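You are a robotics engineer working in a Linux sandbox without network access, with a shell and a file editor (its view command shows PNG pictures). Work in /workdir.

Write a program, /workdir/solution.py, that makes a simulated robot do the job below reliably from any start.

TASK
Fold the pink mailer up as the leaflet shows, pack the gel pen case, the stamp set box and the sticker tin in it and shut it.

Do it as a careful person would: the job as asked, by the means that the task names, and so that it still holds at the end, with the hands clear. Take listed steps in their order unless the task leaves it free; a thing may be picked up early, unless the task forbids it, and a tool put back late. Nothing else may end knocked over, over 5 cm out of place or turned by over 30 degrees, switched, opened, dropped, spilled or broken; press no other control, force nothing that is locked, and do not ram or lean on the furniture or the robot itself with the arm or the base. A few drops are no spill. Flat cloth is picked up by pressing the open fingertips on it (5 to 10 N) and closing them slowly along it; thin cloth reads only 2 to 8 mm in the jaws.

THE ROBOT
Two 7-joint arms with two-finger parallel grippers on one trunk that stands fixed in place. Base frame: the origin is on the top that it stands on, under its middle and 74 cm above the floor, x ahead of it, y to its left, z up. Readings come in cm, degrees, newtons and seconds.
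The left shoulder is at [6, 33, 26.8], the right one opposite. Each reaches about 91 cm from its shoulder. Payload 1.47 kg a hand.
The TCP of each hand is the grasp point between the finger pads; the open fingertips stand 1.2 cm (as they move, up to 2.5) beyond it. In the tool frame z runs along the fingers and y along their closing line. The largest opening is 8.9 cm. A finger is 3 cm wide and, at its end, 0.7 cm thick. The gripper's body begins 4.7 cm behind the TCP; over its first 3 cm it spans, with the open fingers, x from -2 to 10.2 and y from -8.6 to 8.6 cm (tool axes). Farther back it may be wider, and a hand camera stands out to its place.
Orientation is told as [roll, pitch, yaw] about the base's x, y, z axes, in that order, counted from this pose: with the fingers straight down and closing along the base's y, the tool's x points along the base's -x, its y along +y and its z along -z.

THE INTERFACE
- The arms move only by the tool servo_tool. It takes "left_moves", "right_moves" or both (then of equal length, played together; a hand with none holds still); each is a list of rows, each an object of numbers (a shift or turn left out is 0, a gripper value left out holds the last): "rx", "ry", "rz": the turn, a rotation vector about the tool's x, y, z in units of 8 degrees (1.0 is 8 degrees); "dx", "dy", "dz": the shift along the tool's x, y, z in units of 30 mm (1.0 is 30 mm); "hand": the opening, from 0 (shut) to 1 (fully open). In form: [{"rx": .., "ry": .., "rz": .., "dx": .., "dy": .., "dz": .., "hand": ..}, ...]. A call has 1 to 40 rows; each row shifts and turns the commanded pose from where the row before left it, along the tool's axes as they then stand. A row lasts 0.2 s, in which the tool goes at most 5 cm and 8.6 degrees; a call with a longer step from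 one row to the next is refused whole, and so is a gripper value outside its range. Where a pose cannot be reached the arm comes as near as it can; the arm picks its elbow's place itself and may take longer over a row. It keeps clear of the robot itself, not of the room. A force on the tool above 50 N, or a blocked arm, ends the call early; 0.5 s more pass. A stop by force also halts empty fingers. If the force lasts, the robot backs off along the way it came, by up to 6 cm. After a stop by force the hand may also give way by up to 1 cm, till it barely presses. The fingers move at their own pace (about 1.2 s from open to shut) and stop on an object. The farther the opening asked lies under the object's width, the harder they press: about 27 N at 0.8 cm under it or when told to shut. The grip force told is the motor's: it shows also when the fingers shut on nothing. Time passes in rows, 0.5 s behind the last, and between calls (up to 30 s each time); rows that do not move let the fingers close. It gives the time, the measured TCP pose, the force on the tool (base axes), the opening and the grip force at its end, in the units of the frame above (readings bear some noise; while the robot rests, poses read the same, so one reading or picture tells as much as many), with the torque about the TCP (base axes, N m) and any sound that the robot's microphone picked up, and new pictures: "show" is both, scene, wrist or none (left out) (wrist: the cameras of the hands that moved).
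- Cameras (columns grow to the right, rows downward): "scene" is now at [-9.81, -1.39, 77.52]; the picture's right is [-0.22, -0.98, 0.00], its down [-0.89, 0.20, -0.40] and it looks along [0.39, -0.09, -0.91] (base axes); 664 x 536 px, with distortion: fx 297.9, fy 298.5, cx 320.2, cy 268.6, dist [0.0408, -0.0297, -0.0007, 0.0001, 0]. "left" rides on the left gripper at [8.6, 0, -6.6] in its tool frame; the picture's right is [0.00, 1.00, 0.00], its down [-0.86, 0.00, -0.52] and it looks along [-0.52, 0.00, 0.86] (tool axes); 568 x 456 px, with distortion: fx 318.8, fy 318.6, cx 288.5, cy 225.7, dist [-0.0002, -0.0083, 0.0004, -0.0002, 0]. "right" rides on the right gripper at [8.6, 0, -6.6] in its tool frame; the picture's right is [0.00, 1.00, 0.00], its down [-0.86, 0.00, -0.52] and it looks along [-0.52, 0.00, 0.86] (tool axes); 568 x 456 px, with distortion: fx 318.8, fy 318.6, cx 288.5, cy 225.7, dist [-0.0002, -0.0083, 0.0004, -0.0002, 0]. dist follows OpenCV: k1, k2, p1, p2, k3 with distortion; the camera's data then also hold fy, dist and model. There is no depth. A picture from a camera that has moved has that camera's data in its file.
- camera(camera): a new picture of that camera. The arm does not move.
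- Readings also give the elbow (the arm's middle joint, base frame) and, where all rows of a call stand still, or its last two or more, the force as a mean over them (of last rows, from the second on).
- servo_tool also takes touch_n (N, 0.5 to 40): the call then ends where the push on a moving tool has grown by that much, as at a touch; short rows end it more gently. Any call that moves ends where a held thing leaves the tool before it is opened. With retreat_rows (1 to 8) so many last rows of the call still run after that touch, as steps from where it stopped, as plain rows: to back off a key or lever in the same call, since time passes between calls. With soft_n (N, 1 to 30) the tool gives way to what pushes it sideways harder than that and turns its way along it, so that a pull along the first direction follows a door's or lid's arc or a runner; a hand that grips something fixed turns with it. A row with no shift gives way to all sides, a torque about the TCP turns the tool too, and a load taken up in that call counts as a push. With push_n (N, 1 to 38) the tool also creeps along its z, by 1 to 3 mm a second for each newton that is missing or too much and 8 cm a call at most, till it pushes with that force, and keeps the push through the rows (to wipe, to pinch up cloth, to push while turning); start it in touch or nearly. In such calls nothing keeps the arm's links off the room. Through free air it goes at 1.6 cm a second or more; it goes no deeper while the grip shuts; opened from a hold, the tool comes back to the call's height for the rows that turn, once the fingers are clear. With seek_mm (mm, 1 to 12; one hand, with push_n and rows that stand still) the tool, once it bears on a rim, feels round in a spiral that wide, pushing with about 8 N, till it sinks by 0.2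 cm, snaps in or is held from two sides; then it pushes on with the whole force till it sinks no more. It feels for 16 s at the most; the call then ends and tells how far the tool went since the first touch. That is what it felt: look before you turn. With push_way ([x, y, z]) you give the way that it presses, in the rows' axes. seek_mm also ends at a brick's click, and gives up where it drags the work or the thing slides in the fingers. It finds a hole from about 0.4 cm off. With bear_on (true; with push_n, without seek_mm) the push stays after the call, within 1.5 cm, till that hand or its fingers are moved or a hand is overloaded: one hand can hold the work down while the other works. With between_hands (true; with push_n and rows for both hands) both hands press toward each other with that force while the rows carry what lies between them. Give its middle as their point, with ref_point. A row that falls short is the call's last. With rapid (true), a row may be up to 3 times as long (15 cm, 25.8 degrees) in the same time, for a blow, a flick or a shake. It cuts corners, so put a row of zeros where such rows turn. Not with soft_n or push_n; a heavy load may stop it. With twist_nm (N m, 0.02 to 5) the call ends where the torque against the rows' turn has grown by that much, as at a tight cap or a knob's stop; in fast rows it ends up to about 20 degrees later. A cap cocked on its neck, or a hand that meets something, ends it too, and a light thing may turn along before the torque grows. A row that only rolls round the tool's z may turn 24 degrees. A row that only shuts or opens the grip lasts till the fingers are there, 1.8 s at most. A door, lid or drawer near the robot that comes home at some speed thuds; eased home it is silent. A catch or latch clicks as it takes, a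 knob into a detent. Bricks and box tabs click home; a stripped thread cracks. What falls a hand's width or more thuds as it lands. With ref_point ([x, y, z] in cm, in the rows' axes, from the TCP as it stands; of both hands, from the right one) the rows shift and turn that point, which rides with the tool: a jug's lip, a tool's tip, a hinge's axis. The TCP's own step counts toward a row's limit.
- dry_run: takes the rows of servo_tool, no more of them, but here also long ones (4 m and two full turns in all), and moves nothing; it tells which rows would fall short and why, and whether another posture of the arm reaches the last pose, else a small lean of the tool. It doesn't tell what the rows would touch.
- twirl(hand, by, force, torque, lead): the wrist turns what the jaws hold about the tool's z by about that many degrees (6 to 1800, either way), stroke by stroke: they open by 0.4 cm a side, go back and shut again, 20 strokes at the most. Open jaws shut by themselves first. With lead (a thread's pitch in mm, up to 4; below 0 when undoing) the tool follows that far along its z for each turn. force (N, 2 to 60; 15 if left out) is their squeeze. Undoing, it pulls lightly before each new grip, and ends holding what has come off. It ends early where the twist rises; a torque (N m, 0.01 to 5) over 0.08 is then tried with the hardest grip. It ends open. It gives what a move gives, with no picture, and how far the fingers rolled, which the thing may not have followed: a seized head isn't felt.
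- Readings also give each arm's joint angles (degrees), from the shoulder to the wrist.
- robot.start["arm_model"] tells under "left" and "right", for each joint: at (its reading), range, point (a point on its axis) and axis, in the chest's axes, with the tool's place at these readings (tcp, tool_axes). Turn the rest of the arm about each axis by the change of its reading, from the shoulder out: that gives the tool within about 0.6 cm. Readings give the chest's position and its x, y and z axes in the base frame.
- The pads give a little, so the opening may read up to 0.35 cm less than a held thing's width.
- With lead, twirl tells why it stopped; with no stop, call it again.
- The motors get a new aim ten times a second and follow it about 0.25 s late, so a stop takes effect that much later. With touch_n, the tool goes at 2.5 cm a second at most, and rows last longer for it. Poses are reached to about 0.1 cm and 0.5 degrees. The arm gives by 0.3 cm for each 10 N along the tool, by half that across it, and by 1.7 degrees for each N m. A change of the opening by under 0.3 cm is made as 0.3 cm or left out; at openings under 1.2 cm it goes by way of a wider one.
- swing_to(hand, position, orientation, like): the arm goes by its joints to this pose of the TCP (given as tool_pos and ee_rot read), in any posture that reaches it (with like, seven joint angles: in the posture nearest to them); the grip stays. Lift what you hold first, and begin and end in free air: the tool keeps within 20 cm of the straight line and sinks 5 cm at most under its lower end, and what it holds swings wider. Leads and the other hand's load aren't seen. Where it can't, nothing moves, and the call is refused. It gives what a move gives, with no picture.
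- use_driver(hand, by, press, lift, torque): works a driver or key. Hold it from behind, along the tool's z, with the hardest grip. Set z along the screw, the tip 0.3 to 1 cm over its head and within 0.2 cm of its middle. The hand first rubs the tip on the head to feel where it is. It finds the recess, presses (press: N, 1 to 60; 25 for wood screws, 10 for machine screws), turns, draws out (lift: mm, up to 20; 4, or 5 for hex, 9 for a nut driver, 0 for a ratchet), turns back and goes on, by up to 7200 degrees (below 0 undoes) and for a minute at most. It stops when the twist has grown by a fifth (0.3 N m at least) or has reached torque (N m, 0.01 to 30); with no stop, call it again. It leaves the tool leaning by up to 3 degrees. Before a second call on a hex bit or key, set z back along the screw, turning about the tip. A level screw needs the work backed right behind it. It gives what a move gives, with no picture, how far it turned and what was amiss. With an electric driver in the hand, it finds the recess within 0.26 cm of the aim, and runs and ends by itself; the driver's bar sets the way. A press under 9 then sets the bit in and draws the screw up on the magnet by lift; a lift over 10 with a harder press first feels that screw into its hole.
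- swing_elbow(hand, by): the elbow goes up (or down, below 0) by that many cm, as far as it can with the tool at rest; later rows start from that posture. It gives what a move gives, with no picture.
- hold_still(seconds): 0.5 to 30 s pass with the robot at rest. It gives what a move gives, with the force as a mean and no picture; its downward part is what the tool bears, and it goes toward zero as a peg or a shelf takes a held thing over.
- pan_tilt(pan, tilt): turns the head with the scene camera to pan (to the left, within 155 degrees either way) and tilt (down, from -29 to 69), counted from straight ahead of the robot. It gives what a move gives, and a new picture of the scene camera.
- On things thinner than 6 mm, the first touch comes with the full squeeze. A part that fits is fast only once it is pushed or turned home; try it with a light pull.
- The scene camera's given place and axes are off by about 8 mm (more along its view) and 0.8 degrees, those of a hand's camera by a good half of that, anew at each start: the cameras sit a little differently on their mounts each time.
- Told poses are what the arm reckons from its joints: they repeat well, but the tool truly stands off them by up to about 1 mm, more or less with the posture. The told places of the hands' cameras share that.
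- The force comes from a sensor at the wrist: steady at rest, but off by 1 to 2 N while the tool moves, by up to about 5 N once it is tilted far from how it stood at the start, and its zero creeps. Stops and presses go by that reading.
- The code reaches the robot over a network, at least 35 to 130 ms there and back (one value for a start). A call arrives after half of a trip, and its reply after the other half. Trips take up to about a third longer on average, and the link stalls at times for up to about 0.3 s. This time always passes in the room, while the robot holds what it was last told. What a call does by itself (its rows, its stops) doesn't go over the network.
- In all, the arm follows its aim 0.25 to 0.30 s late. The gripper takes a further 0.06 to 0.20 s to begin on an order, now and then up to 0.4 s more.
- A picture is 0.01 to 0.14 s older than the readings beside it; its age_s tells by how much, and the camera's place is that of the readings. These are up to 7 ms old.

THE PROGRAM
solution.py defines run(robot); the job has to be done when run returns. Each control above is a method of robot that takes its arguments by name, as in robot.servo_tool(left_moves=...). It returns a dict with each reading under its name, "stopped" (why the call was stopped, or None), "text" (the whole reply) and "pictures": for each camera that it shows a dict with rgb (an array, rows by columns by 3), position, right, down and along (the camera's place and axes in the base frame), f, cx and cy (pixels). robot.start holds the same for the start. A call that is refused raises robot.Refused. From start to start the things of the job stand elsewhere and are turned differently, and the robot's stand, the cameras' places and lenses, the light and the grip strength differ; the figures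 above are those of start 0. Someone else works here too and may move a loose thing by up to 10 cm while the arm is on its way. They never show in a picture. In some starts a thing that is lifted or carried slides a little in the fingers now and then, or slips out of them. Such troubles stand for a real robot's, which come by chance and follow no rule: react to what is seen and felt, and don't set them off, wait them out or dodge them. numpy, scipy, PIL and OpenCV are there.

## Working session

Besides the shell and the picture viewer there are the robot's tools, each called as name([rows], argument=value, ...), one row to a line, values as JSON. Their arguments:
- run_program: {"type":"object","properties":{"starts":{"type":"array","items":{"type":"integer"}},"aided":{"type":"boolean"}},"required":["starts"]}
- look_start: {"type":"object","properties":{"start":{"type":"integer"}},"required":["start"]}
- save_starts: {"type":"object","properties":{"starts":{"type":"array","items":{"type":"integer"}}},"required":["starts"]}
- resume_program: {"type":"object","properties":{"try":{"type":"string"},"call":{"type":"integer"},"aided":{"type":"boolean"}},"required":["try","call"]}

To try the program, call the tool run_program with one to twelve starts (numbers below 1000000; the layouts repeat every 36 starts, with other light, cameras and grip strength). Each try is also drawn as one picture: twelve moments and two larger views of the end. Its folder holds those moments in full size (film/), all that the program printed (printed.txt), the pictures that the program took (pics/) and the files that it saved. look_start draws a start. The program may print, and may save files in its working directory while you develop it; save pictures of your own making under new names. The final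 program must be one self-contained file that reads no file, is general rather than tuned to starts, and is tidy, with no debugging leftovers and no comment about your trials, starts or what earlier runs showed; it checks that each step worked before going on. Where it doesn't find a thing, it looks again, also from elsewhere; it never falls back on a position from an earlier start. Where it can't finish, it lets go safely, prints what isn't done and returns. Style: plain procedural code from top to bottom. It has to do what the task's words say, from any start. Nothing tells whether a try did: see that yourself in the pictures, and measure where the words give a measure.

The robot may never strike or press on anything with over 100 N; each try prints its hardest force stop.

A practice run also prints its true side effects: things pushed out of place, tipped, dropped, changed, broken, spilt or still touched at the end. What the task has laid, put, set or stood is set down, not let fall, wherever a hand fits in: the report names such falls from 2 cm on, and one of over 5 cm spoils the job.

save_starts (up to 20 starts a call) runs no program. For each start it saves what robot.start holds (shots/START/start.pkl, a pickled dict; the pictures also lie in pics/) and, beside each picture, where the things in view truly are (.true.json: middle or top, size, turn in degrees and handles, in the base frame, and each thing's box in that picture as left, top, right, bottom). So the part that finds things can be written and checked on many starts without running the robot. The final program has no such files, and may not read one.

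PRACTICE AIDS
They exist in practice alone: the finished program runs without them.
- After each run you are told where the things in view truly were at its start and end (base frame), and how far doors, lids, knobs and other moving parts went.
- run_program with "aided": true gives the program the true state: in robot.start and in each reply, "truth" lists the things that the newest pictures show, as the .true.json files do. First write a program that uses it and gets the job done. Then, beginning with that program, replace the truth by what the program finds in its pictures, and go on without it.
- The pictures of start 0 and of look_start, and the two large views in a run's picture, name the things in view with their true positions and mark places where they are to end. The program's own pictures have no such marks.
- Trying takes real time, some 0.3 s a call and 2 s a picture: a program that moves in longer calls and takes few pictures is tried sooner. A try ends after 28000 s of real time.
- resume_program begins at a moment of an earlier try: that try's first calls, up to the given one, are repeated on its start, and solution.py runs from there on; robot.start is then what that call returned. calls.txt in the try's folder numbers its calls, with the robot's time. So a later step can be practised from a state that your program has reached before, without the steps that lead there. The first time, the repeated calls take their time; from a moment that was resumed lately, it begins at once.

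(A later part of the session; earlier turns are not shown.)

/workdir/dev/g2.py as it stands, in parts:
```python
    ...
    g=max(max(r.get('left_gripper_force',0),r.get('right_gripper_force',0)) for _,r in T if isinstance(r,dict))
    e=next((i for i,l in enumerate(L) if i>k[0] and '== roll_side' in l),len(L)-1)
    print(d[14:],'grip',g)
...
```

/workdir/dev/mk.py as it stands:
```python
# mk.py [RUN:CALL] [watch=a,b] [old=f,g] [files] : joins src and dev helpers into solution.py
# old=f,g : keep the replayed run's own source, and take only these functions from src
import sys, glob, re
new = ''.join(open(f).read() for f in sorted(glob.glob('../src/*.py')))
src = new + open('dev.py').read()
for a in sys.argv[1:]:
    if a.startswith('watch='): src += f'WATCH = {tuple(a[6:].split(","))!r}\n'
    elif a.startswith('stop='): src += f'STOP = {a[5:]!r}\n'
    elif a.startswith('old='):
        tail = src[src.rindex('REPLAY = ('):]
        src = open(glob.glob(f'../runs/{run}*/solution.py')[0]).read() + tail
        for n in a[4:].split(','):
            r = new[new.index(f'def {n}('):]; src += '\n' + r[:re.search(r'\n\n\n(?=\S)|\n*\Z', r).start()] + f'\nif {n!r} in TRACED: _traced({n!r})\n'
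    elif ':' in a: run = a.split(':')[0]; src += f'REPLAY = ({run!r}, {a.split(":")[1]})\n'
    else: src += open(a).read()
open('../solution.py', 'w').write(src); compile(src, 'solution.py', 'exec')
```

View /workdir/v/a.png

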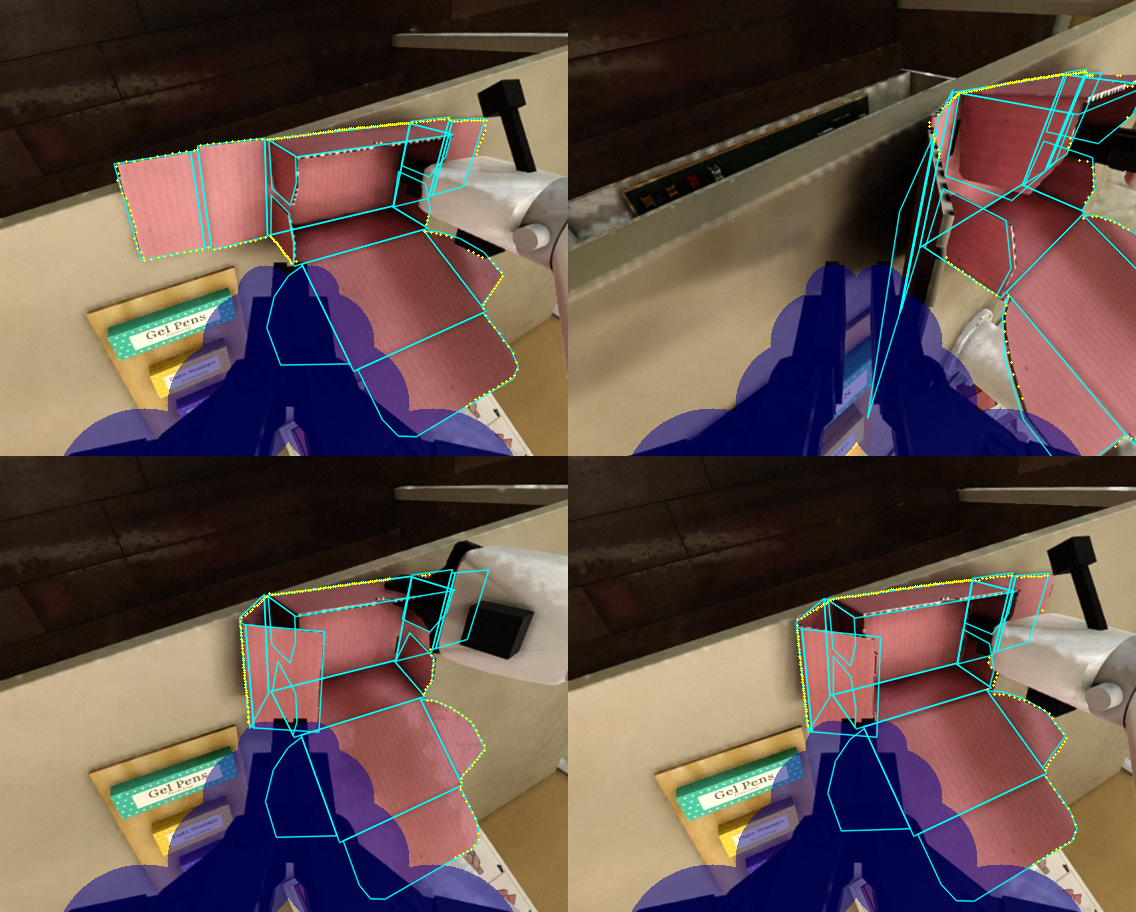

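```bash
cd /workdir/dev; python3 mk.py stop=pack_item inj.py; tail -18 ../solution.py; sed -n '/^def raise_side/,/^def pinch_side/p' ../src/g_steps.py
```

```text
_run = run
def run(robot):
    try: _run(robot)
    except _Stop: builtins.print('dev stop')
STOP = 'pack_item'

_follow = follow
_INJ = {'n': 0}
def follow(hand, way, *a, **k):
    if way is SIDE_OVER:
        _INJ['n'] += 1
        I = STATE['items']['stamp set box']
        if np.linalg.norm(I[:2, 3] - [23.6, -4.9]) > 2.5 or True:
            pick = 0 if abs(yaw_of(I) % 180 - 80) < 5 and np.linalg.norm(I[:2, 3] - [23.6, -4.9]) < 3 else 1 + (int(abs(I[0, 3]) * 100) % 3 == 0)
            if pick == _INJ['n']:
                _follow(hand, way[:6], *a, **k); note('INJECT', pick)
                raise Trouble('injected')
    return _follow(hand, way, *a, **k)
def raise_side(hand):
    """Stands a flat side wall up, if a look shows that the other hand still holds the mailer well."""
    other = OTHER[hand]
    get_under_side(hand)
    follow(hand, SIDE_UP[:1], 2.0)
    set_folds(**{hand + ' outer': 25})
    picture = take_picture(hand)
    share = fit_mailer([picture], STATE['box'], STATE['folds'], (hand + ' outer',))[3]
    note('  side share', round(share, 2))
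    if share < 0.4 or any([sticks_out(picture, angles) for angles in ({hand + ' outer': 0}, {'front': 52})]) or opening(other) < 0.15:
        follow(hand, UNDER_SIDE[::-1], 2.0)
        set_folds(**{hand + ' outer': 0})
        raise Trouble(f'the mailer has slipped from the {other} hand')
    follow(hand, SIDE_UP[1:], 2.0)


def roll_side(hand):
    """Rolls a side wall over the ears and presses its tabs into the floor, while the other hand holds the far side.
    Until they click home, the wall springs back to stand half rolled."""
    other, clicks, rolls = OTHER[hand], STATE['clicks'], [(36, SIDE_AGAIN)] * 3
    if hand + ' top' in STATE['folds']:
        go_to(hand, SIDE_AGAIN[:1])
    else:
        raise_side(hand)
        rolls[0] = 24, SIDE_OVER
    set_folds(**{hand + ' outer': 50, hand + ' top': 60, hand + ' inner': 35})
    for push, way in rolls:
        follow(hand, way, 1.0)
        jammed = grip(hand, 0) > 1.3
        note('side', hand, 'width', opening(hand), 'clicks', STATE['clicks'] - clicks)
        nudge(hand, -0.3 * Z)
        grip(hand, 3)
        follow(hand, [straddle(0.5, 9.25, 9, 3)])
        if jammed:
            continue
        follow(hand, [straddle(0.5, 9.2, 8.7, 0)])
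        grip(hand, 0)
        follow(hand, [straddle(0.5, 9.2, 7.6, 0)])
        press_down(hand, push)
        nudge(hand, (lag(hand) + 2) * Z)
        note('  clicks', STATE['clicks'] - clicks)
        if STATE['clicks'] >= clicks + 2:
            break
        # Ears that ride high keep the wall's top from closing; the other hand presses its side down too.
        feel_down(other, 6, 0.6, 0.2)
    if STATE['clicks'] == clicks:
        raise Trouble(f'the tabs of the {hand} side have not clicked home')
    set_folds(**{f'{hand} {name}': 90 for name in ('outer', 'top', 'inner', 'front ear', 'back ear')})


def pinch_side(hand):
```

run_program(starts=[947620,788906,560298,888179,9216,824590,712339,570612], aided=true)

```text
start 947620: the program ran to its end; ended at 397 s after 235 calls; force stops 1, the hardest at 50 N; side effects: none; picture: runs/124_start947620/film.png
truly, at the start (base frame, cm): pink mailer middle [36.3, -36.5, 0.2], turned 127.0 degrees; gel pen case middle [31.9, -6.4, 1.4], turned -100.0 degrees; pink mailer inside top [35.9, -36.7, 0.3], turned 127.0 degrees; stamp set box middle [23.6, -4.9, 1.5], turned -100.0 degrees; sticker tin middle [15.2, -3.4, 1.4], turned -100.0 degrees; pink mailer right front ear middle [36.4, -21.6, 0.2], turned to -0.0 degrees (shut 90.0, open 0.0); pink mailer left back ear middle [36.1, -51.3, 0.2], turned to 0.0 degrees (shut 90.0, open 0.0); pink mailer left outer wall middle [44.0, -46.9, 0.2], turned to -0.0 degrees (shut 90.0, open 0.0); pink mailer left wall top middle [46.2, -49.8, 0.2], turned to -0.0 degrees (shut 90.0, open 0.0); order board middle [23.6, -4.9, 0.3], turned -100.0 degrees; pink mailer left lid wing middle [28.3, -56.0, 0.2], turned to 0.0 degrees (shut 90.0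, open 0.0); pink mailer left inner wall middle [48.3, -52.7, 0.2], turned to 0.0 degrees (shut 90.0, open 0.0); pink mailer back wall middle [28.9, -41.9, 0.2], turned to -0.0 degrees (shut 90.0, open 0.0); pink mailer front wall middle [43.5, -31.0, 0.2], turned to 0.0 degrees (shut 90.0, open 0.0); pink mailer right inner wall middle [24.2, -20.2, 0.2], turned to 0.0 degrees (shut 90.0, open 0.0); pink mailer lid middle [21.8, -47.2, 0.2], turned to -0.0 degrees (shut 90.0, open 0.0)
truly, at the end (base frame, cm): pink mailer middle [44.0, -30.4, 0.2], turned 90.0 degrees; gel pen case middle [31.4, -7.7, 1.4], turned -98.0 degrees; pink mailer inside top [43.6, -30.4, 0.3], turned 90.0 degrees; stamp set box middle [23.6, -4.3, 1.5], turned -98.0 degrees; sticker tin middle [15.2, -3.1, 1.4], turned -98.0 degrees; pink mailer right wall top middle [44.0, -21.1, 6.9], turned to 87.5 degrees (shut 90.0, open 0.0); pink mailer right lid wing middle [36.1, -19.5, 12.1], turned to 1.1 degrees (shut 90.0, open 0.0); pink mailer right inner wall middle [44.0, -21.5, 3.6], turned to 91.8 degrees (shut 90.0, open 0.0); pink mailer right outer wall middle [44.0, -20.8, 3.5], turned to 89.6 degrees (shut 90.0, open 0.0); pink mailer right front ear middle [47.2, -21.1, 3.4], turned to 89.5 degrees (shut 90.0, open 0.0); pink mailer right back ear middle [40.7, -21.1, 3.4], turned to 89.5 degrees (shut 90.0, open 0.0); pink mailer lid middle [36.1, -30.4, 12.1], turned to -20.2 degrees (shut 90.0, open 0.0); pink mailer front wall middle [49.8, -30.4, 3.5], turned to 89.4 degrees (shut 90.0, open 0.0); pink mailer back wall middle [38.2, -30.4, 3.5], turned to 89.0 degrees (shut 90.0, open 0.0); pink mailer tuck flap middle [33.0, -30.4, 20.1], turned to 0.0 degrees (shut 90.0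, open 0.0); pink mailer left wall top middle [44.0, -39.7, 6.9], turned to 89.0 degrees (shut 90.0, open 0.0)
truly, parts that move: pink mailer right front ear turns from 90 (shut) to 0 (open) degrees: -0 at the start, -0 to 166 on the way, 89.5 at the end; pink mailer left back ear turns from 90 (shut) to 0 (open) degrees: 0 at the start, -0.7 to 159.6 on the way, 89.5 at the end; pink mailer left outer wall turns from 90 (shut) to 0 (open) degrees: -0 at the start, -2.6 to 90 on the way, 89.6 at the end; pink mailer left wall top turns from 90 (shut) to 0 (open) degrees: -0 at the start, -0 to 89 on the way, 89 at the end; pink mailer left lid wing turns from 90 (shut) to 0 (open) degrees: 0 at the start, 0 to 1.5 on the way, 1.3 at the end; pink mailer left inner wall turns from 90 (shut) to 0 (open) degrees: 0 at the start, 0 to 109.4 on the way, 90.4 at the end; pink mailer back wall turns from 90 (shut) to 0 (open) degrees: -0 at the start, -0 to 138.1 on the way, 89 at the end; pink mailer front wall turns from 90 (shut) to 0 (open) degrees: 0 at the start, -45.9 to 90.3 on the way, 89.4 at the end
dev stop

start 788906: the program ran to its end; ended at 411 s after 224 calls; force stops 0; side effects: none; picture: runs/124_start788906/film.png
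truly, at the start (base frame, cm): pink mailer middle [29.5, -10.8, 0.2], turned 125.0 degrees; gel pen case middle [21.9, 25.5, 1.4], turned 91.0 degrees; pink mailer inside top [29.2, -11.0, 0.3], turned 125.0 degrees; stamp set box middle [30.4, 25.7, 1.5], turned 91.0 degrees; sticker tin middle [38.9, 25.8, 1.4], turned 91.0 degrees; pink mailer front wall middle [37.0, -5.6, 0.2], turned to 0.0 degrees (shut 90.0, open 0.0); pink mailer left front ear middle [43.7, -15.3, 0.2], turned to -0.0 degrees (shut 90.0, open 0.0); pink mailer right front ear middle [30.1, 4.0, 0.2], turned to -0.0 degrees (shut 90.0, open 0.0); order board middle [30.4, 25.7, 0.3], turned 91.0 degrees; pink mailer left outer wall middle [37.0, -21.4, 0.2], turned to -0.0 degrees (shut 90.0, open 0.0); pink mailer right outer wall middle [22.1, -0.2, 0.2], turned to -0.0 degrees (shut 90.0, open 0.0); pink mailer left wall top middle [39.1, -24.4, 0.2], turned to 0.0 degrees (shut 90.0, open 0.0); pink mailer back wall middle [22.1, -16.1, 0.2], turned to -0.0 degrees (shut 90.0, open 0.0); pink mailer right wall top middle [20.0, 2.8, 0.2], turned to 0.0 degrees (shut 90.0, open 0.0); pink mailer left inner wall middle [41.2, -27.4, 0.2], turned to 0.0 degrees (shut 90.0, open 0.0); pink mailer left back ear middle [29.0, -25.6, 0.2], turned to 0.0 degrees (shut 90.0, open 0.0)
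truly, at the end (base frame, cm): pink mailer middle [41.4, -15.4, 0.2], turned 91.0 degrees; gel pen case middle [21.9, 25.5, 1.4], turned 91.0 degrees; pink mailer inside top [41.0, -15.4, 0.3], turned 91.0 degrees; stamp set box middle [30.4, 25.7, 1.5], turned 91.0 degrees; sticker tin middle [38.9, 25.8, 1.4], turned 91.0 degrees; pink mailer left wall top middle [41.6, -24.6, 6.8], turned to 93.0 degrees (shut 90.0, open 0.0); pink mailer front wall middle [47.2, -15.3, 3.5], turned to 90.1 degrees (shut 90.0, open 0.0); pink mailer left front ear middle [44.7, -24.6, 3.4], turned to 89.5 degrees (shut 90.0, open 0.0); pink mailer left inner wall middle [41.5, -24.2, 3.5], turned to 86.4 degrees (shut 90.0, open 0.0); pink mailer left outer wall middle [41.6, -25.0, 3.5], turned to 89.6 degrees (shut 90.0, open 0.0); pink mailer left back ear middle [38.3, -24.7, 3.4], turned to 89.5 degrees (shut 90.0, open 0.0); pink mailer lid middle [33.5, -15.4, 12.1], turned to -20.9 degrees (shut 90.0, open 0.0); pink mailer left lid wing middle [33.7, -26.4, 12.1], turned to 1.1 degrees (shut 90.0, open 0.0); pink mailer back wall middle [35.7, -15.4, 3.5], turned to 89.2 degrees (shut 90.0, open 0.0); pink mailer right wall top middle [41.3, -6.1, 6.9], turned to 86.5 degrees (shut 90.0, open 0.0); pink mailer right front ear middle [44.5, -6.1, 3.4], turned to 89.5 degrees (shut 90.0, open 0.0)
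truly, parts that move: pink mailer front wall turns from 90 (shut) to 0 (open) degrees: 0 at the start, -43.2 to 90.1 on the way, 90.1 at the end; pink mailer left front ear turns from 90 (shut) to 0 (open) degrees: -0 at the start, -0 to 162.9 on the way, 89.5 at the end; pink mailer right front ear turns from 90 (shut) to 0 (open) degrees: -0 at the start, -0 to 163.8 on the way, 89.5 at the end; pink mailer left outer wall turns from 90 (shut) to 0 (open) degrees: -0 at the start, -1.5 to 90.4 on the way, 89.6 at the end; pink mailer right outer wall turns from 90 (shut) to 0 (open) degrees: -0 at the start, -0.6 to 90.4 on the way, 89.6 at the end; pink mailer left wall top turns from 90 (shut) to 0 (open) degrees: 0 at the start, -0.1 to 98.2 on the way, 93 at the end; pink mailer back wall turns from 90 (shut) to 0 (open) degrees: -0 at the start, -0 to 137 on the way, 89.2 at the end; pink mailer right wall top turns from 90 (shut) to 0 (open) degrees: 0 at the start, 0 to 89 on the way, 86.5 at the end
dev stop

start 560298: the program ran to its end; ended at 497 s after 298 calls; force stops 0; side effects: none; picture: runs/124_start560298/film.png
truly, at the start (base frame, cm): pink mailer middle [35.4, -51.0, 0.2], turned 59.0 degrees; gel pen case middle [17.9, -21.5, 1.4], turned -175.0 degrees; pink mailer inside top [35.1, -50.8, 0.3], turned 59.0 degrees; stamp set box middle [17.2, -13.0, 1.5], turned -175.0 degrees; sticker tin middle [16.5, -4.6, 1.4], turned -175.0 degrees; pink mailer front wall middle [43.2, -55.6, 0.2], turned to 0.0 degrees (shut 90.0, open 0.0); pink mailer back wall middle [27.6, -46.3, 0.2], turned to -0.0 degrees (shut 90.0, open 0.0); pink mailer left outer wall middle [28.8, -62.1, 0.2], turned to -0.0 degrees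 (shut 90.0, open 0.0); burnisher middle [41.5, 19.0, 1.2], turned 94.0 degrees; pink mailer left front ear middle [37.1, -65.7, 0.2], turned to -0.0 degrees (shut 90.0, open 0.0); pink mailer left back ear middle [21.7, -56.5, 0.2], turned to 0.0 degrees (shut 90.0, open 0.0); pink mailer right outer wall middle [42.1, -39.8, 0.2], turned to -0.0 degrees (shut 90.0, open 0.0); pink mailer left wall top middle [26.9, -65.3, 0.2], turned to 0.0 degrees (shut 90.0, open 0.0); pink mailer right front ear middle [49.2, -45.4, 0.2], turned to -0.0 degrees (shut 90.0, open 0.0); pink mailer right back ear middle [33.8, -36.2, 0.2], turned to 0.0 degrees (shut 90.0, open 0.0); pink mailer right wall top middle [43.9, -36.7, 0.2], turned to -0.0 degrees (shut 90.0, open 0.0)
truly, at the end (base frame, cm): pink mailer middle [41.8, -40.0, 0.2], turned 94.0 degrees; gel pen case middle [17.7, -21.1, 1.4], turned -176.0 degrees; pink mailer inside top [41.4, -40.1, 0.3], turned 94.0 degrees; stamp set box middle [17.1, -12.7, 1.5], turned -176.0 degrees; sticker tin middle [16.6, -4.2, 1.4], turned -176.0 degrees; pink mailer left wall top middle [42.4, -49.3, 6.9], turned to 81.4 degrees (shut 90.0, open 0.0); pink mailer front wall middle [47.5, -39.6, 3.5], turned to 90.2 degrees (shut 90.0, open 0.0); pink mailer left front ear middle [45.6, -49.1, 3.4], turned to 89.5 degrees (shut 90.0, open 0.0); pink mailer left inner wall middle [42.4, -48.9, 3.7], turned to 97.9 degrees (shut 90.0, open 0.0); pink mailer left outer wall middle [42.4, -49.6, 3.5], turned to 89.6 degrees (shut 90.0, open 0.0); pink mailer left back ear middle [39.2, -49.5, 3.4], turned to 89.5 degrees (shut 90.0, open 0.0); pink mailer lid middle [34.1, -40.6, 12.1], turned to -18.3 degrees (shut 90.0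, open 0.0); pink mailer left lid wing middle [34.9, -51.5, 12.2], turned to 1.2 degrees (shut 90.0, open 0.0); pink mailer back wall middle [36.0, -40.4, 3.5], turned to 89.3 degrees (shut 90.0, open 0.0); pink mailer right wall top middle [41.1, -30.8, 6.9], turned to 81.0 degrees (shut 90.0, open 0.0); pink mailer right front ear middle [44.3, -30.6, 3.4], turned to 89.5 degrees (shut 90.0, open 0.0)
truly, parts that move: pink mailer front wall turns from 90 (shut) to 0 (open) degrees: 0 at the start, -39.4 to 90.2 on the way, 90.2 at the end; pink mailer back wall turns from 90 (shut) to 0 (open) degrees: -0 at the start, -0 to 134.5 on the way, 89.3 at the end; pink mailer left outer wall turns from 90 (shut) to 0 (open) degrees: -0 at the start, -2.5 to 89.9 on the way, 89.6 at the end; pink mailer left front ear turns from 90 (shut) to 0 (open) degrees: -0 at the start, -0 to 165.8 on the way, 89.5 at the end; pink mailer left back ear turns from 90 (shut) to 0 (open) degrees: 0 at the start, 0 to 156.8 on the way, 89.5 at the end; pink mailer right outer wall turns from 90 (shut) to 0 (open) degrees: -0 at the start, -24.7 to 90.5 on the way, 89.6 at the end; pink mailer left wall top turns from 90 (shut) to 0 (open) degrees: 0 at the start, 0 to 81.4 on the way, 81.4 at the end; pink mailer right front ear turns from 90 (shut) to 0 (open) degrees: -0 at the start, -1.2 to 165.3 on the way, 89.5 at the end
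dev stop

start 888179: the program ran to its end; ended at 480 s after 280 calls; force stops 0; side effects: none; picture: runs/124_start888179/film.png
truly, at the start (base frame, cm): pink mailer middle [23.2, -31.0, 0.2], turned 122.0 degrees; gel pen case middle [27.1, 6.7, 1.4], turned -155.0 degrees; pink mailer inside top [22.8, -31.2, 0.3], turned 122.0 degrees; stamp set box middle [23.6, 14.4, 1.5], turned -155.0 degrees; sticker tin middle [20.0, 22.1, 1.4], turned -155.0 degrees; pink mailer left inner wall middle [34.0, -48.1, 0.2], turned to 0.0 degrees (shut 90.0, open 0.0); pink mailer left wall top middle [32.1, -45.1, 0.2], turned to 0.0 degrees (shut 90.0, open 0.0); pink mailer left front ear middle [37.1, -36.2, 0.2], turned to -0.0 degrees (shut 90.0, open 0.0); pink mailer left outer wall middle [30.1, -41.9, 0.2], turned to -0.0 degrees (shut 90.0, open 0.0); pink mailer front wall middle [30.9, -26.2, 0.2], turned to 0.0 degrees (shut 90.0, open 0.0); order board middle [23.6, 14.4, 0.3], turned -155.0 degrees; pink mailer back wall middle [15.5, -35.9, 0.2], turned to -0.0 degrees (shut 90.0, open 0.0)
truly, at the end (base frame, cm): pink mailer middle [37.7, -23.4, 0.2], turned 87.0 degrees; gel pen case middle [27.1, 6.7, 1.4], turned -155.0 degrees; pink mailer inside top [37.3, -23.4, 0.3], turned 87.0 degrees; stamp set box middle [23.6, 14.4, 1.5], turned -155.0 degrees; sticker tin middle [20.0, 22.1, 1.4], turned -155.0 degrees; pink mailer right wall top middle [38.1, -14.1, 6.9], turned to 84.0 degrees (shut 90.0, open 0.0); pink mailer right lid wing middle [30.3, -12.1, 12.1], turned to 0.4 degrees (shut 90.0, open 0.0); pink mailer right inner wall middle [38.1, -14.5, 3.6], turned to 95.4 degrees (shut 90.0, open 0.0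); pink mailer right outer wall middle [38.2, -13.8, 3.5], turned to 89.6 degrees (shut 90.0, open 0.0); pink mailer right front ear middle [41.3, -14.3, 3.4], turned to 89.5 degrees (shut 90.0, open 0.0); pink mailer right back ear middle [34.9, -14.0, 3.4], turned to 89.5 degrees (shut 90.0, open 0.0); pink mailer lid middle [29.8, -23.0, 12.1], turned to -20.8 degrees (shut 90.0, open 0.0); pink mailer front wall middle [43.5, -23.6, 3.5], turned to 89.8 degrees (shut 90.0, open 0.0); pink mailer back wall middle [31.9, -23.1, 3.5], turned to 89.1 degrees (shut 90.0, open 0.0); pink mailer tuck flap middle [26.6, -22.9, 20.0], turned to -0.0 degrees (shut 90.0, open 0.0); pink mailer left lid wing middle [29.3, -33.9, 12.1], turned to 1.2 degrees (shut 90.0, open 0.0)
truly, parts that move: pink mailer left inner wall turns from 90 (shut) to 0 (open) degrees: 0 at the start, -0.1 to 108.9 on the way, 89.5 at the end; pink mailer left wall top turns from 90 (shut) to 0 (open) degrees: 0 at the start, -0.1 to 90 on the way, 89.9 at the end; pink mailer left front ear turns from 90 (shut) to 0 (open) degrees: -0 at the start, -0 to 163.8 on the way, 89.5 at the end; pink mailer left outer wall turns from 90 (shut) to 0 (open) degrees: -0 at the start, -2.1 to 90.1 on the way, 89.6 at the end; pink mailer front wall turns from 90 (shut) to 0 (open) degrees: 0 at the start, -43.2 to 90.1 on the way, 89.8 at the end; pink mailer back wall turns from 90 (shut) to 0 (open) degrees: -0 at the start, -0.1 to 137.1 on the way, 89.1 at the end; pink mailer right front ear turns from 90 (shut) to 0 (open) degrees: -0 at the start, -0 to 164.2 on the way, 89.5 at the end; pink mailer right outer wall turns from 90 (shut) to 0 (open) degrees: -0 at the start, -1.6 to 90.5 on the way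, 89.6 at the end
dev stop

start 9216: the program ran to its end; ended at 457 s after 269 calls; force stops 0; side effects: none; picture: runs/124_start9216/film.png
truly, at the start (base frame, cm): pink mailer middle [28.9, -28.5, 0.2], turned 125.0 degrees; gel pen case middle [19.2, 17.6, 1.4], turned 33.0 degrees; pink mailer inside top [28.6, -28.7, 0.3], turned 125.0 degrees; stamp set box middle [23.9, 10.5, 1.5], turned 33.0 degrees; sticker tin middle [28.6, 3.4, 1.4], turned 33.0 degrees; pink mailer front wall middle [36.4, -23.3, 0.2], turned to 0.0 degrees (shut 90.0, open 0.0); order board middle [23.9, 10.5, 0.3], turned 33.0 degrees; pink mailer left front ear middle [43.0, -33.0, 0.2], turned to -0.0 degrees (shut 90.0, open 0.0); pink mailer left outer wall middle [36.3, -39.1, 0.2], turned to -0.0 degrees (shut 90.0, open 0.0); pink mailer right front ear middle [29.5, -13.7, 0.2], turned to -0.0 degrees (shut 90.0, open 0.0); pink mailer left wall top middle [38.4, -42.1, 0.2], turned to 0.0 degrees (shut 90.0, open 0.0); pink mailer back wall middle [21.4, -33.7, 0.2], turned to -0.0 degrees (shut 90.0, open 0.0); pink mailer left back ear middle [28.3, -43.3, 0.2], turned to 0.0 degrees (shut 90.0, open 0.0); pink mailer left inner wall middle [40.5, -45.1, 0.2], turned to 0.0 degrees (shut 90.0, open 0.0); pink mailer right outer wall middle [21.5, -17.9, 0.2], turned to -0.0 degrees (shut 90.0, open 0.0); pink mailer right wall top middle [19.4, -14.8, 0.2], turned to 0.0 degrees (shut 90.0, open 0.0)
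truly, at the end (base frame, cm): pink mailer middle [42.2, -28.2, 0.2], turned 87.0 degrees; gel pen case middle [19.2, 17.6, 1.4], turned 33.0 degrees; pink mailer inside top [41.8, -28.1, 0.3], turned 87.0 degrees; stamp set box middle [23.9, 10.5, 1.5], turned 33.0 degrees; sticker tin middle [28.6, 3.4, 1.4], turned 33.0 degrees; pink mailer left wall top middle [41.7, -37.4, 6.9], turned to 81.6 degrees (shut 90.0, open 0.0); pink mailer front wall middle [47.9, -28.5, 3.5], turned to 90.0 degrees (shut 90.0, open 0.0); pink mailer left front ear middle [44.9, -37.6, 3.4], turned to 89.5 degrees (shut 90.0, open 0.0); pink mailer left inner wall middle [41.7, -37.0, 3.7], turned to 97.7 degrees (shut 90.0, open 0.0); pink mailer left outer wall middle [41.7, -37.7, 3.5], turned to 89.6 degrees (shut 90.0, open 0.0); pink mailer left back ear middle [38.5, -37.2, 3.4], turned to 89.5 degrees (shut 90.0, open 0.0); pink mailer lid middle [34.3, -27.7, 12.0], turned to -21.2 degrees (shut 90.0, open 0.0); pink mailer left lid wing middle [33.7, -38.7, 12.1], turned to 1.2 degrees (shut 90.0, open 0.0); pink mailer back wall middle [36.4, -27.9, 3.5], turned to 89.2 degrees (shut 90.0, open 0.0); pink mailer right wall top middle [42.7, -18.9, 6.9], turned to 81.5 degrees (shut 90.0, open 0.0); pink mailer right front ear middle [45.9, -19.1, 3.4], turned to 89.5 degrees (shut 90.0, open 0.0)
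truly, parts that move: pink mailer front wall turns from 90 (shut) to 0 (open) degrees: 0 at the start, -43.9 to 90 on the way, 90 at the end; pink mailer left front ear turns from 90 (shut) to 0 (open) degrees: -0 at the start, -0 to 164.6 on the way, 89.5 at the end; pink mailer left outer wall turns from 90 (shut) to 0 (open) degrees: -0 at the start, -1.9 to 89.9 on the way, 89.6 at the end; pink mailer right front ear turns from 90 (shut) to 0 (open) degrees: -0 at the start, -0 to 164.9 on the way, 89.5 at the end; pink mailer left wall top turns from 90 (shut) to 0 (open) degrees: 0 at the start, 0 to 81.6 on the way, 81.6 at the end; pink mailer back wall turns from 90 (shut) to 0 (open) degrees: -0 at the start, -0 to 137.1 on the way, 89.2 at the end; pink mailer left back ear turns from 90 (shut) to 0 (open) degrees: 0 at the start, -0.6 to 158.8 on the way, 89.5 at the end; pink mailer left inner wall turns from 90 (shut) to 0 (open) degrees: 0 at the start, 0 to 108.8 on the way, 97.7 at the end
dev stop

start 824590: the program ran to its end; ended at 457 s after 266 calls; force stops 0; side effects: none; picture: runs/124_start824590/film.png
truly, at the start (base frame, cm): pink mailer middle [25.0, -17.5, 0.2], turned 56.0 degrees; gel pen case middle [27.3, 19.1, 1.4], turned 177.0 degrees; pink mailer inside top [24.7, -17.2, 0.3], turned 56.0 degrees; stamp set box middle [27.7, 27.6, 1.5], turned 177.0 degrees; sticker tin middle [28.2, 36.1, 1.4], turned 177.0 degrees; order board middle [27.7, 27.6, 0.3], turned 177.0 degrees; pink mailer right front ear middle [39.0, -12.6, 0.2], turned to -0.0 degrees (shut 90.0, open 0.0); pink mailer right inner wall middle [36.3, -0.6, 0.2], turned to 0.0 degrees (shut 90.0, open 0.0); pink mailer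 right wall top middle [34.3, -3.6, 0.2], turned to 0.0 degrees (shut 90.0, open 0.0); pink mailer right outer wall middle [32.2, -6.7, 0.2], turned to -0.0 degrees (shut 90.0, open 0.0); pink mailer front wall middle [32.5, -22.5, 0.2], turned to 0.0 degrees (shut 90.0, open 0.0); burnisher middle [36.5, 59.0, 1.2], turned 94.0 degrees; pink mailer right back ear middle [24.1, -2.7, 0.2], turned to 0.0 degrees (shut 90.0, open 0.0)
truly, at the end (base frame, cm): pink mailer middle [36.8, -21.7, 0.2], turned 91.0 degrees; gel pen case middle [27.3, 19.1, 1.4], turned 177.0 degrees; pink mailer inside top [36.4, -21.7, 0.3], turned 91.0 degrees; stamp set box middle [27.7, 27.6, 1.5], turned 177.0 degrees; sticker tin middle [28.2, 36.1, 1.4], turned 177.0 degrees; pink mailer left wall top middle [36.9, -31.0, 6.9], turned to 87.7 degrees (shut 90.0, open 0.0); pink mailer front wall middle [42.6, -21.6, 3.5], turned to 89.9 degrees (shut 90.0, open 0.0); pink mailer left front ear middle [40.1, -30.9, 3.4], turned to 89.5 degrees (shut 90.0, open 0.0); pink mailer left inner wall middle [36.9, -30.6, 3.6], turned to 91.7 degrees (shut 90.0, open 0.0); pink mailer left outer wall middle [36.9, -31.3, 3.5], turned to 89.6 degrees (shut 90.0, open 0.0); pink mailer lid middle [29.0, -21.8, 12.1], turned to -20.2 degrees (shut 90.0, open 0.0); pink mailer left lid wing middle [29.1, -32.7, 12.1], turned to 1.2 degrees (shut 90.0, open 0.0); pink mailer back wall middle [31.0, -21.7, 3.5], turned to 89.2 degrees (shut 90.0, open 0.0); pink mailer right wall top middle [36.7, -12.4, 6.9], turned to 88.3 degrees (shut 90.0, open 0.0); pink mailer right front ear middle [39.9, -12.4, 3.4], turned to 89.5 degrees (shut 90.0, open 0.0); pink mailer right inner wall middle [36.7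, -12.8, 3.6], turned to 91.1 degrees (shut 90.0, open 0.0)
truly, parts that move: pink mailer right front ear turns from 90 (shut) to 0 (open) degrees: -0 at the start, -0 to 165.2 on the way, 89.5 at the end; pink mailer right inner wall turns from 90 (shut) to 0 (open) degrees: 0 at the start, 0 to 109.6 on the way, 91.1 at the end; pink mailer right wall top turns from 90 (shut) to 0 (open) degrees: 0 at the start, 0 to 98.2 on the way, 88.3 at the end; pink mailer right outer wall turns from 90 (shut) to 0 (open) degrees: -0 at the start, -1.4 to 90.5 on the way, 89.6 at the end; pink mailer front wall turns from 90 (shut) to 0 (open) degrees: 0 at the start, -43.3 to 90 on the way, 89.9 at the end; pink mailer right back ear turns from 90 (shut) to 0 (open) degrees: 0 at the start, 0 to 160.4 on the way, 89.5 at the end; pink mailer left front ear turns from 90 (shut) to 0 (open) degrees: -0 at the start, -0 to 163.6 on the way, 89.5 at the end; pink mailer left wall top turns from 90 (shut) to 0 (open) degrees: 0 at the start, 0 to 87.7 on the way, 87.7 at the end
dev stop

start 712339: the program ran to its end; ended at 462 s after 270 calls; force stops 0; side effects: none; picture: runs/124_start712339/film.png
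truly, at the start (base frame, cm): pink mailer middle [37.1, -55.3, 0.2], turned 104.0 degrees; gel pen case middle [19.3, -21.3, 1.4], turned 163.0 degrees; pink mailer inside top [36.7, -55.4, 0.3], turned 104.0 degrees; stamp set box middle [21.7, -13.1, 1.5], turned 163.0 degrees; sticker tin middle [24.1, -5.0, 1.4], turned 163.0 degrees; pink mailer front wall middle [45.9, -53.1, 0.2], turned to 0.0 degrees (shut 90.0, open 0.0); pink mailer right front ear middle [43.0, -41.7, 0.2], turned to -0.0 degrees (shut 90.0, open 0.0); pink mailer right outer wall middle [34.0, -42.7, 0.2], turned to -0.0 degrees (shut 90.0, open 0.0); pink mailer right wall top middle [33.1, -39.1, 0.2], turned to 0.0 degrees (shut 90.0, open 0.0); pink mailer back wall middle [28.2, -57.5, 0.2], turned to -0.0 degrees (shut 90.0, open 0.0); pink mailer right inner wall middle [32.2, -35.6, 0.2], turned to 0.0 degrees (shut 90.0, open 0.0); burnisher middle [41.5, 19.0, 1.2], turned 94.0 degrees; pink mailer left front ear middle [48.6, -64.6, 0.2], turned to -0.0 degrees (shut 90.0, open 0.0); pink mailer left outer wall middle [40.2, -67.8, 0.2], turned to -0.0 degrees (shut 90.0, open 0.0); order board middle [21.7, -13.1, 0.3], turned 163.0 degrees; pink mailer left back ear middle [31.2, -68.9, 0.2], turned to 0.0 degrees (shut 90.0, open 0.0)
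truly, at the end (base frame, cm): pink mailer middle [40.4, -44.6, 0.2], turned 97.0 degrees; gel pen case middle [19.3, -21.3, 1.4], turned 163.0 degrees; pink mailer inside top [40.0, -44.6, 0.3], turned 97.0 degrees; stamp set box middle [21.7, -13.1, 1.5], turned 163.0 degrees; sticker tin middle [24.1, -5.0, 1.4], turned 163.0 degrees; pink mailer left wall top middle [41.6, -53.8, 6.9], turned to 90.4 degrees (shut 90.0, open 0.0); pink mailer front wall middle [46.1, -43.9, 3.5], turned to 90.0 degrees (shut 90.0, open 0.0); pink mailer left front ear middle [44.7, -53.4, 3.4], turned to 89.5 degrees (shut 90.0, open 0.0); pink mailer left inner wall middle [41.5, -53.4, 3.6], turned to 89.0 degrees (shut 90.0, open 0.0); pink mailer left outer wall middle [41.6, -54.1, 3.5], turned to 89.6 degrees (shut 90.0, open 0.0); pink mailer left back ear middle [38.4, -54.2, 3.4], turned to 89.5 degrees (shut 90.0, open 0.0); pink mailer lid middle [32.6, -45.6, 12.1], turned to -20.9 degrees (shut 90.0, open 0.0); pink mailer left lid wing middle [34.0, -56.4, 12.1], turned to 1.2 degrees (shut 90.0, open 0.0); pink mailer back wall middle [34.7, -45.3, 3.5], turned to 89.3 degrees (shut 90.0, open 0.0); pink mailer right wall top middle [39.3, -35.4, 6.8], turned to 92.1 degrees (shut 90.0, open 0.0); pink mailer right front ear middle [42.4, -35.0, 3.4], turned to 89.5 degrees (shut 90.0, open 0.0)
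truly, parts that move: pink mailer front wall turns from 90 (shut) to 0 (open) degrees: 0 at the start, -43.3 to 90 on the way, 90 at the end; pink mailer right front ear turns from 90 (shut) to 0 (open) degrees: -0 at the start, -0 to 162.9 on the way, 89.5 at the end; pink mailer right outer wall turns from 90 (shut) to 0 (open) degrees: -0 at the start, -1.5 to 90.5 on the way, 89.6 at the end; pink mailer right wall top turns from 90 (shut) to 0 (open) degrees: 0 at the start, 0 to 98.1 on the way, 92.1 at the end; pink mailer back wall turns from 90 (shut) to 0 (open) degrees: -0 at the start, -0 to 137 on the way, 89.3 at the end; pink mailer right inner wall turns from 90 (shut) to 0 (open) degrees: 0 at the start, 0 to 108.9 on the way, 87.3 at the end; pink mailer left front ear turns from 90 (shut) to 0 (open) degrees: -0 at the start, -0 to 164.3 on the way, 89.5 at the end; pink mailer left outer wall turns from 90 (shut) to 0 (open) degrees: -0 at the start, -2.2 to 90.4 on the way, 89.6 at the end
dev stop

start 570612: the program ran to its end; ended at 586 s after 344 calls; force stops 2, the hardest at 50 N; side effects: none; picture: runs/124_start570612/film.png
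truly, at the start (base frame, cm): pink mailer middle [25.8, -23.4, 0.2], turned 56.0 degrees; gel pen case middle [28.9, 13.4, 1.4], turned -175.0 degrees; pink mailer inside top [25.4, -23.1, 0.3], turned 56.0 degrees; stamp set box middle [28.1, 21.8, 1.5], turned -175.0 degrees; sticker tin middle [27.3, 30.3, 1.4], turned -175.0 degrees; order board middle [28.1, 21.8, 0.3], turned -175.0 degrees; pink mailer right inner wall middle [37.0, -6.5, 0.2], turned to 0.0 degrees (shut 90.0, open 0.0); pink mailer right front ear middle [39.8, -18.5, 0.2], turned to -0.0 degrees (shut 90.0, open 0.0); pink mailer right outer wall middle [32.9, -12.6, 0.2], turned to -0.0 degrees (shut 90.0, open 0.0); pink mailer right wall top middle [35.0, -9.5, 0.2], turned to 0.0 degrees (shut 90.0, open 0.0); pink mailer front wall middle [33.3, -28.4, 0.2], turned to 0.0 degrees (shut 90.0, open 0.0); pink mailer right back ear middle [24.8, -8.6, 0.2], turned to 0.0 degrees (shut 90.0, open 0.0); pink mailer back wall middle [18.2, -18.3, 0.2], turned to -0.0 degrees (shut 90.0, open 0.0); pink mailer right lid wing middle [16.8, -4.3, 0.2], turned to 0.0 degrees (shut 90.0, open 0.0); pink mailer left front ear middle [26.7, -38.2, 0.2], turned to -0.0 degrees (shut 90.0, open 0.0); pink mailer left outer wall middle [18.6, -34.2, 0.2], turned to -0.0 degrees (shut 90.0, open 0.0)
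truly, at the end (base frame, cm): pink mailer middle [37.4, -20.5, 0.2], turned 90.0 degrees; gel pen case middle [28.9, 13.4, 1.4], turned -175.0 degrees; pink mailer inside top [37.0, -20.5, 0.3], turned 90.0 degrees; stamp set box middle [28.1, 21.8, 1.5], turned -175.0 degrees; sticker tin middle [27.3, 30.3, 1.4], turned -175.0 degrees; pink mailer left wall top middle [37.4, -29.7, 6.9], turned to 86.1 degrees (shut 90.0, open 0.0); pink mailer front wall middle [43.1, -20.5, 3.5], turned to 90.0 degrees (shut 90.0, open 0.0); pink mailer left front ear middle [40.5, -29.7, 3.4], turned to 89.5 degrees (shut 90.0, open 0.0); pink mailer left inner wall middle [37.4, -29.3, 3.6], turned to 93.3 degrees (shut 90.0, open 0.0); pink mailer left outer wall middle [37.4, -30.1, 3.5], turned to 89.6 degrees (shut 90.0, open 0.0); pink mailer lid middle [29.4, -20.4, 12.0], turned to -21.9 degrees (shut 90.0, open 0.0); pink mailer left lid wing middle [29.4, -31.4, 12.0], turned to 1.2 degrees (shut 90.0, open 0.0); pink mailer back wall middle [31.6, -20.4, 3.5], turned to 89.2 degrees (shut 90.0, open 0.0); pink mailer right wall top middle [37.4, -11.2, 6.9], turned to 85.1 degrees (shut 90.0, open 0.0); pink mailer right front ear middle [40.6, -11.2, 3.4], turned to 89.5 degrees (shut 90.0, open 0.0); pink mailer right inner wall middle [37.4, -11.6, 3.6], turned to 94.2 degrees (shut 90.0, open 0.0)
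truly, parts that move: pink mailer right inner wall turns from 90 (shut) to 0 (open) degrees: 0 at the start, 0 to 109.3 on the way, 94.2 at the end; pink mailer right front ear turns from 90 (shut) to 0 (open) degrees: -0 at the start, -0 to 166.1 on the way, 89.5 at the end; pink mailer right outer wall turns from 90 (shut) to 0 (open) degrees: -0 at the start, -0.1 to 90.5 on the way, 89.6 at the end; pink mailer right wall top turns from 90 (shut) to 0 (open) degrees: 0 at the start, -0.1 to 98.1 on the way, 85.1 at the end; pink mailer front wall turns from 90 (shut) to 0 (open) degrees: 0 at the start, -47.9 to 98.5 on the way, 90 at the end; pink mailer right back ear turns from 90 (shut) to 0 (open) degrees: 0 at the start, 0 to 160.5 on the way, 89.5 at the end; pink mailer back wall turns from 90 (shut) to 0 (open) degrees: -0 at the start, -0 to 138.7 on the way, 89.2 at the end; pink mailer right lid wing turns from 90 (shut) to 0 (open) degrees: 0 at the start, 0 to 0.6 on the way, 0.5 at the end
dev stop
```

```bash
cd /workdir; cp old/solution_123.py solution.py; for d in runs/124_*; do echo "$d: $(grep "== roll_side\|side \(left\|right\) width\|  clicks\|stopped\|INJECT\|TROUBLE\|short" $d/log.txt | cut -d']' -f2 | sed 's/== roll_side/ROLL/; s/side [a-z]* width/w/; s/stopped: stopped in row/STOP/' | cut -c1-62 | tr '\n' ';' | cut -c1-900)"; echo; done; grep -n -B6 -A3 "the force on" runs/124_start947620/log.txt runs/124_start570612/log.txt | cut -d/ -f2- | cut -c1-210
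```

```text
runs/124_start560298:  STOP 4 (right hand): the held thing left the tool; the comman; STOP 4 (right hand): the held thing left the tool; the comman; STOP 3 (right hand): the held thing left the tool; the comman; ROLL left; INJECT 1; TROUBLE anew injected; ROLL left; STOP 30 (left hand): the held thing left the tool; the comman; w 0.91 clicks 0;   clicks 2; ROLL right; w 0.96 clicks 0;   clicks 2;

runs/124_start570612:  STOP 3 (left hand): the force on the tool passed its limit at; STOP 2 (left hand): the force on the tool passed its limit at; STOP 3 (left hand): the held thing left the tool; the command; ROLL left; INJECT 1; TROUBLE anew injected; ROLL left; w 0.93 clicks 0;   clicks 2; ROLL right; w 0.96 clicks 0;   clicks 2;

runs/124_start712339:  short: left 9.1 [ 51.4  53.   37.4  53.8 -34.3  49.6  34. ; ROLL left; INJECT 1; TROUBLE anew injected; ROLL left; w 0.92 clicks 0;   clicks 2; ROLL right; w 0.92 clicks 2;   clicks 2;

runs/124_start788906:  ROLL left; w 0.92 clicks 0;   clicks 2; ROLL right; INJECT 2; TROUBLE anew injected; ROLL right; w 0.92 clicks 0;   clicks 2;

runs/124_start824590:  short: left 14.6 [-115.3  -57.4  100.8   69.1  -99.2  -94.5  ; ROLL left; INJECT 1; TROUBLE anew injected; ROLL left; STOP 36 (left hand): the held thing left the tool; the comman; w 0.96 clicks 0;   clicks 2; ROLL right; w 0.96 clicks 0;   clicks 2;

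runs/124_start888179:  STOP 3 (right hand): the held thing left the tool; the comman; STOP 3 (right hand): the held thing left the tool; the comman; STOP 3 (right hand): the held thing left the tool; the comman; ROLL left; INJECT 1; TROUBLE anew injected; ROLL left; w 0.94 clicks 0;   clicks 2; ROLL right; w 0.91 clicks 0;   clicks 2;

runs/124_start9216:  ROLL left; INJECT 1; TROUBLE anew injected; ROLL left; w 0.93 clicks 0;   clicks 2; ROLL right; w 0.96 clicks 0;   clicks 2;

runs/124_start947620:  short: left 1.8 [ 27.1  39.8  67.1  83.9 -47.4  69.1  49.7; STOP 3 (left hand): the force on the tool passed its limit at; STOP 3 (right hand): the held thing left the tool; the comman; STOP 3 (right hand): the held thing left the tool; the comman; ROLL left; w 0.97 clicks 0;   clicks 2; ROLL right; w 0.92 clicks 0;   clicks 2;

124_start947620/log.txt-11-[48s c22] calibrated 3 0.94 {'left': array([ 0. , -0.2, -0.4, -0. , -0.3, -0. ]), 'right': array([ 0.8, -0.1,  0.8,  0.3, -0.1, -0.1])}
124_start947620/log.txt-12-[48s c22] == raise_front right
124_start947620/log.txt-13-[48s c22]   pin 7 5 7.0 2.5
124_start947620/log.txt-14-[55s c25] look r ok 0.93 moved(0.1 -0.1 0) | true (-0.1 -0.0 z0.2 y0 t0)
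124_start947620/log.txt-15-[66s c35] look r ok 0.91 moved(-0.0 -0.1 -0) | true (-0.1 0.0 z0.2 y0 t0)
124_start947620/log.txt-16-[74s c42]   edge force 7.8 1.4
124_start947620/log.txt:17:[75s c43] stopped: stopped in row 3 (left hand): the force on the tool passed its limit at 50 N (the readings are from after the stop); the commanded pose is now the measured one
124_start947620/log.txt-18-[85s c49] look r ok 0.94 moved(-0.3 0.0 -1) front=1 | true (-0.1 -0.1 z0.2 y0 t0)
124_start947620/log.txt-19-[85s c49] == drag
124_start947620/log.txt-20-[85s c49] lead right 7 [array([ 36., -37.,  36.]), array([ 41., -37.,  36.])] (np.float64(0.3), np.float64(0.2))
--
124_start570612/log.txt-13-[68s c30] == raise_front right
124_start570612/log.txt-14-[68s c30]   pin 0 18 0.0 -1.0
124_start570612/log.txt-15-[73s c31] untwist right [-61. -69.  58. 158.  53.  84.  81.] [-25. -41.  16. 121.  12. 101. 112.]
124_start570612/log.txt-16-[81s c36] look r ok 0.93 moved(-0.1 0.3 0) | true (0.1 -0.2 z0.2 y-1 t0)
124_start570612/log.txt-17-[88s c44] look r ok 0.91 moved(0.0 -0.1 -0) | true (0.1 -0.1 z0.2 y-1 t0)
124_start570612/log.txt-18-[96s c51]   edge force 15.0 1.4
124_start570612/log.txt:19:[97s c52] stopped: stopped in row 3 (left hand): the force on the tool passed its limit at 50 N (the readings are from after the stop); the commanded pose is now the measured one
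124_start570612/log.txt-20-[108s c57] untwist right [-18. -72. -31. 161.  -4.  87.   4.] [-58. -52.  -4. 130.  21. 112. -20.]
124_start570612/log.txt-21-[113s c61] look r ok 0.95 moved(-0.3 -0.3 -1) front=1 | true (0.1 0.2 z0.2 y0 t0) front=0
124_start570612/log.txt-22-[113s c61] == drag
--
124_start570612/log.txt-30-[132s c74] == raise_front right
124_start570612/log.txt-31-[132s c74]   pin 0 18 0.0 -1.0
124_start570612/log.txt-32-[138s c75] untwist right [-59. -67.  57. 159.  51.  83.  83.] [-26. -42.  16. 121.  12. 102. 112.]
124_start570612/log.txt-33-[145s c80] look r ok 0.92 moved(-0.0 0.2 0) front=-1 | true (0.1 -0.1 z0.2 y-0 t0) front=0
124_start570612/log.txt-34-[151s c87] look r ok 0.92 moved(0.2 -0.2 -0) front=-0 | true (0.0 -0.0 z0.2 y-0 t0) front=0
124_start570612/log.txt-35-[159s c94]   edge force 15.5 1.37
124_start570612/log.txt:36:[160s c95] stopped: stopped in row 2 (left hand): the force on the tool passed its limit at 50 N (the readings are from after the stop); the commanded pose is now the measured one
124_start570612/log.txt-37-[171s c100] untwist right [-19. -73. -31. 161.  -4.  88.   4.] [-59. -52.  -4. 130.  21. 112. -21.]
124_start570612/log.txt-38-[176s c104] look r ok 0.95 moved(-0.2 -0.2 -1) front=1 | true (-0.0 0.1 z0.2 y-0 t0) front=0
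124_start570612/log.txt-39-[176s c104] == drag
```

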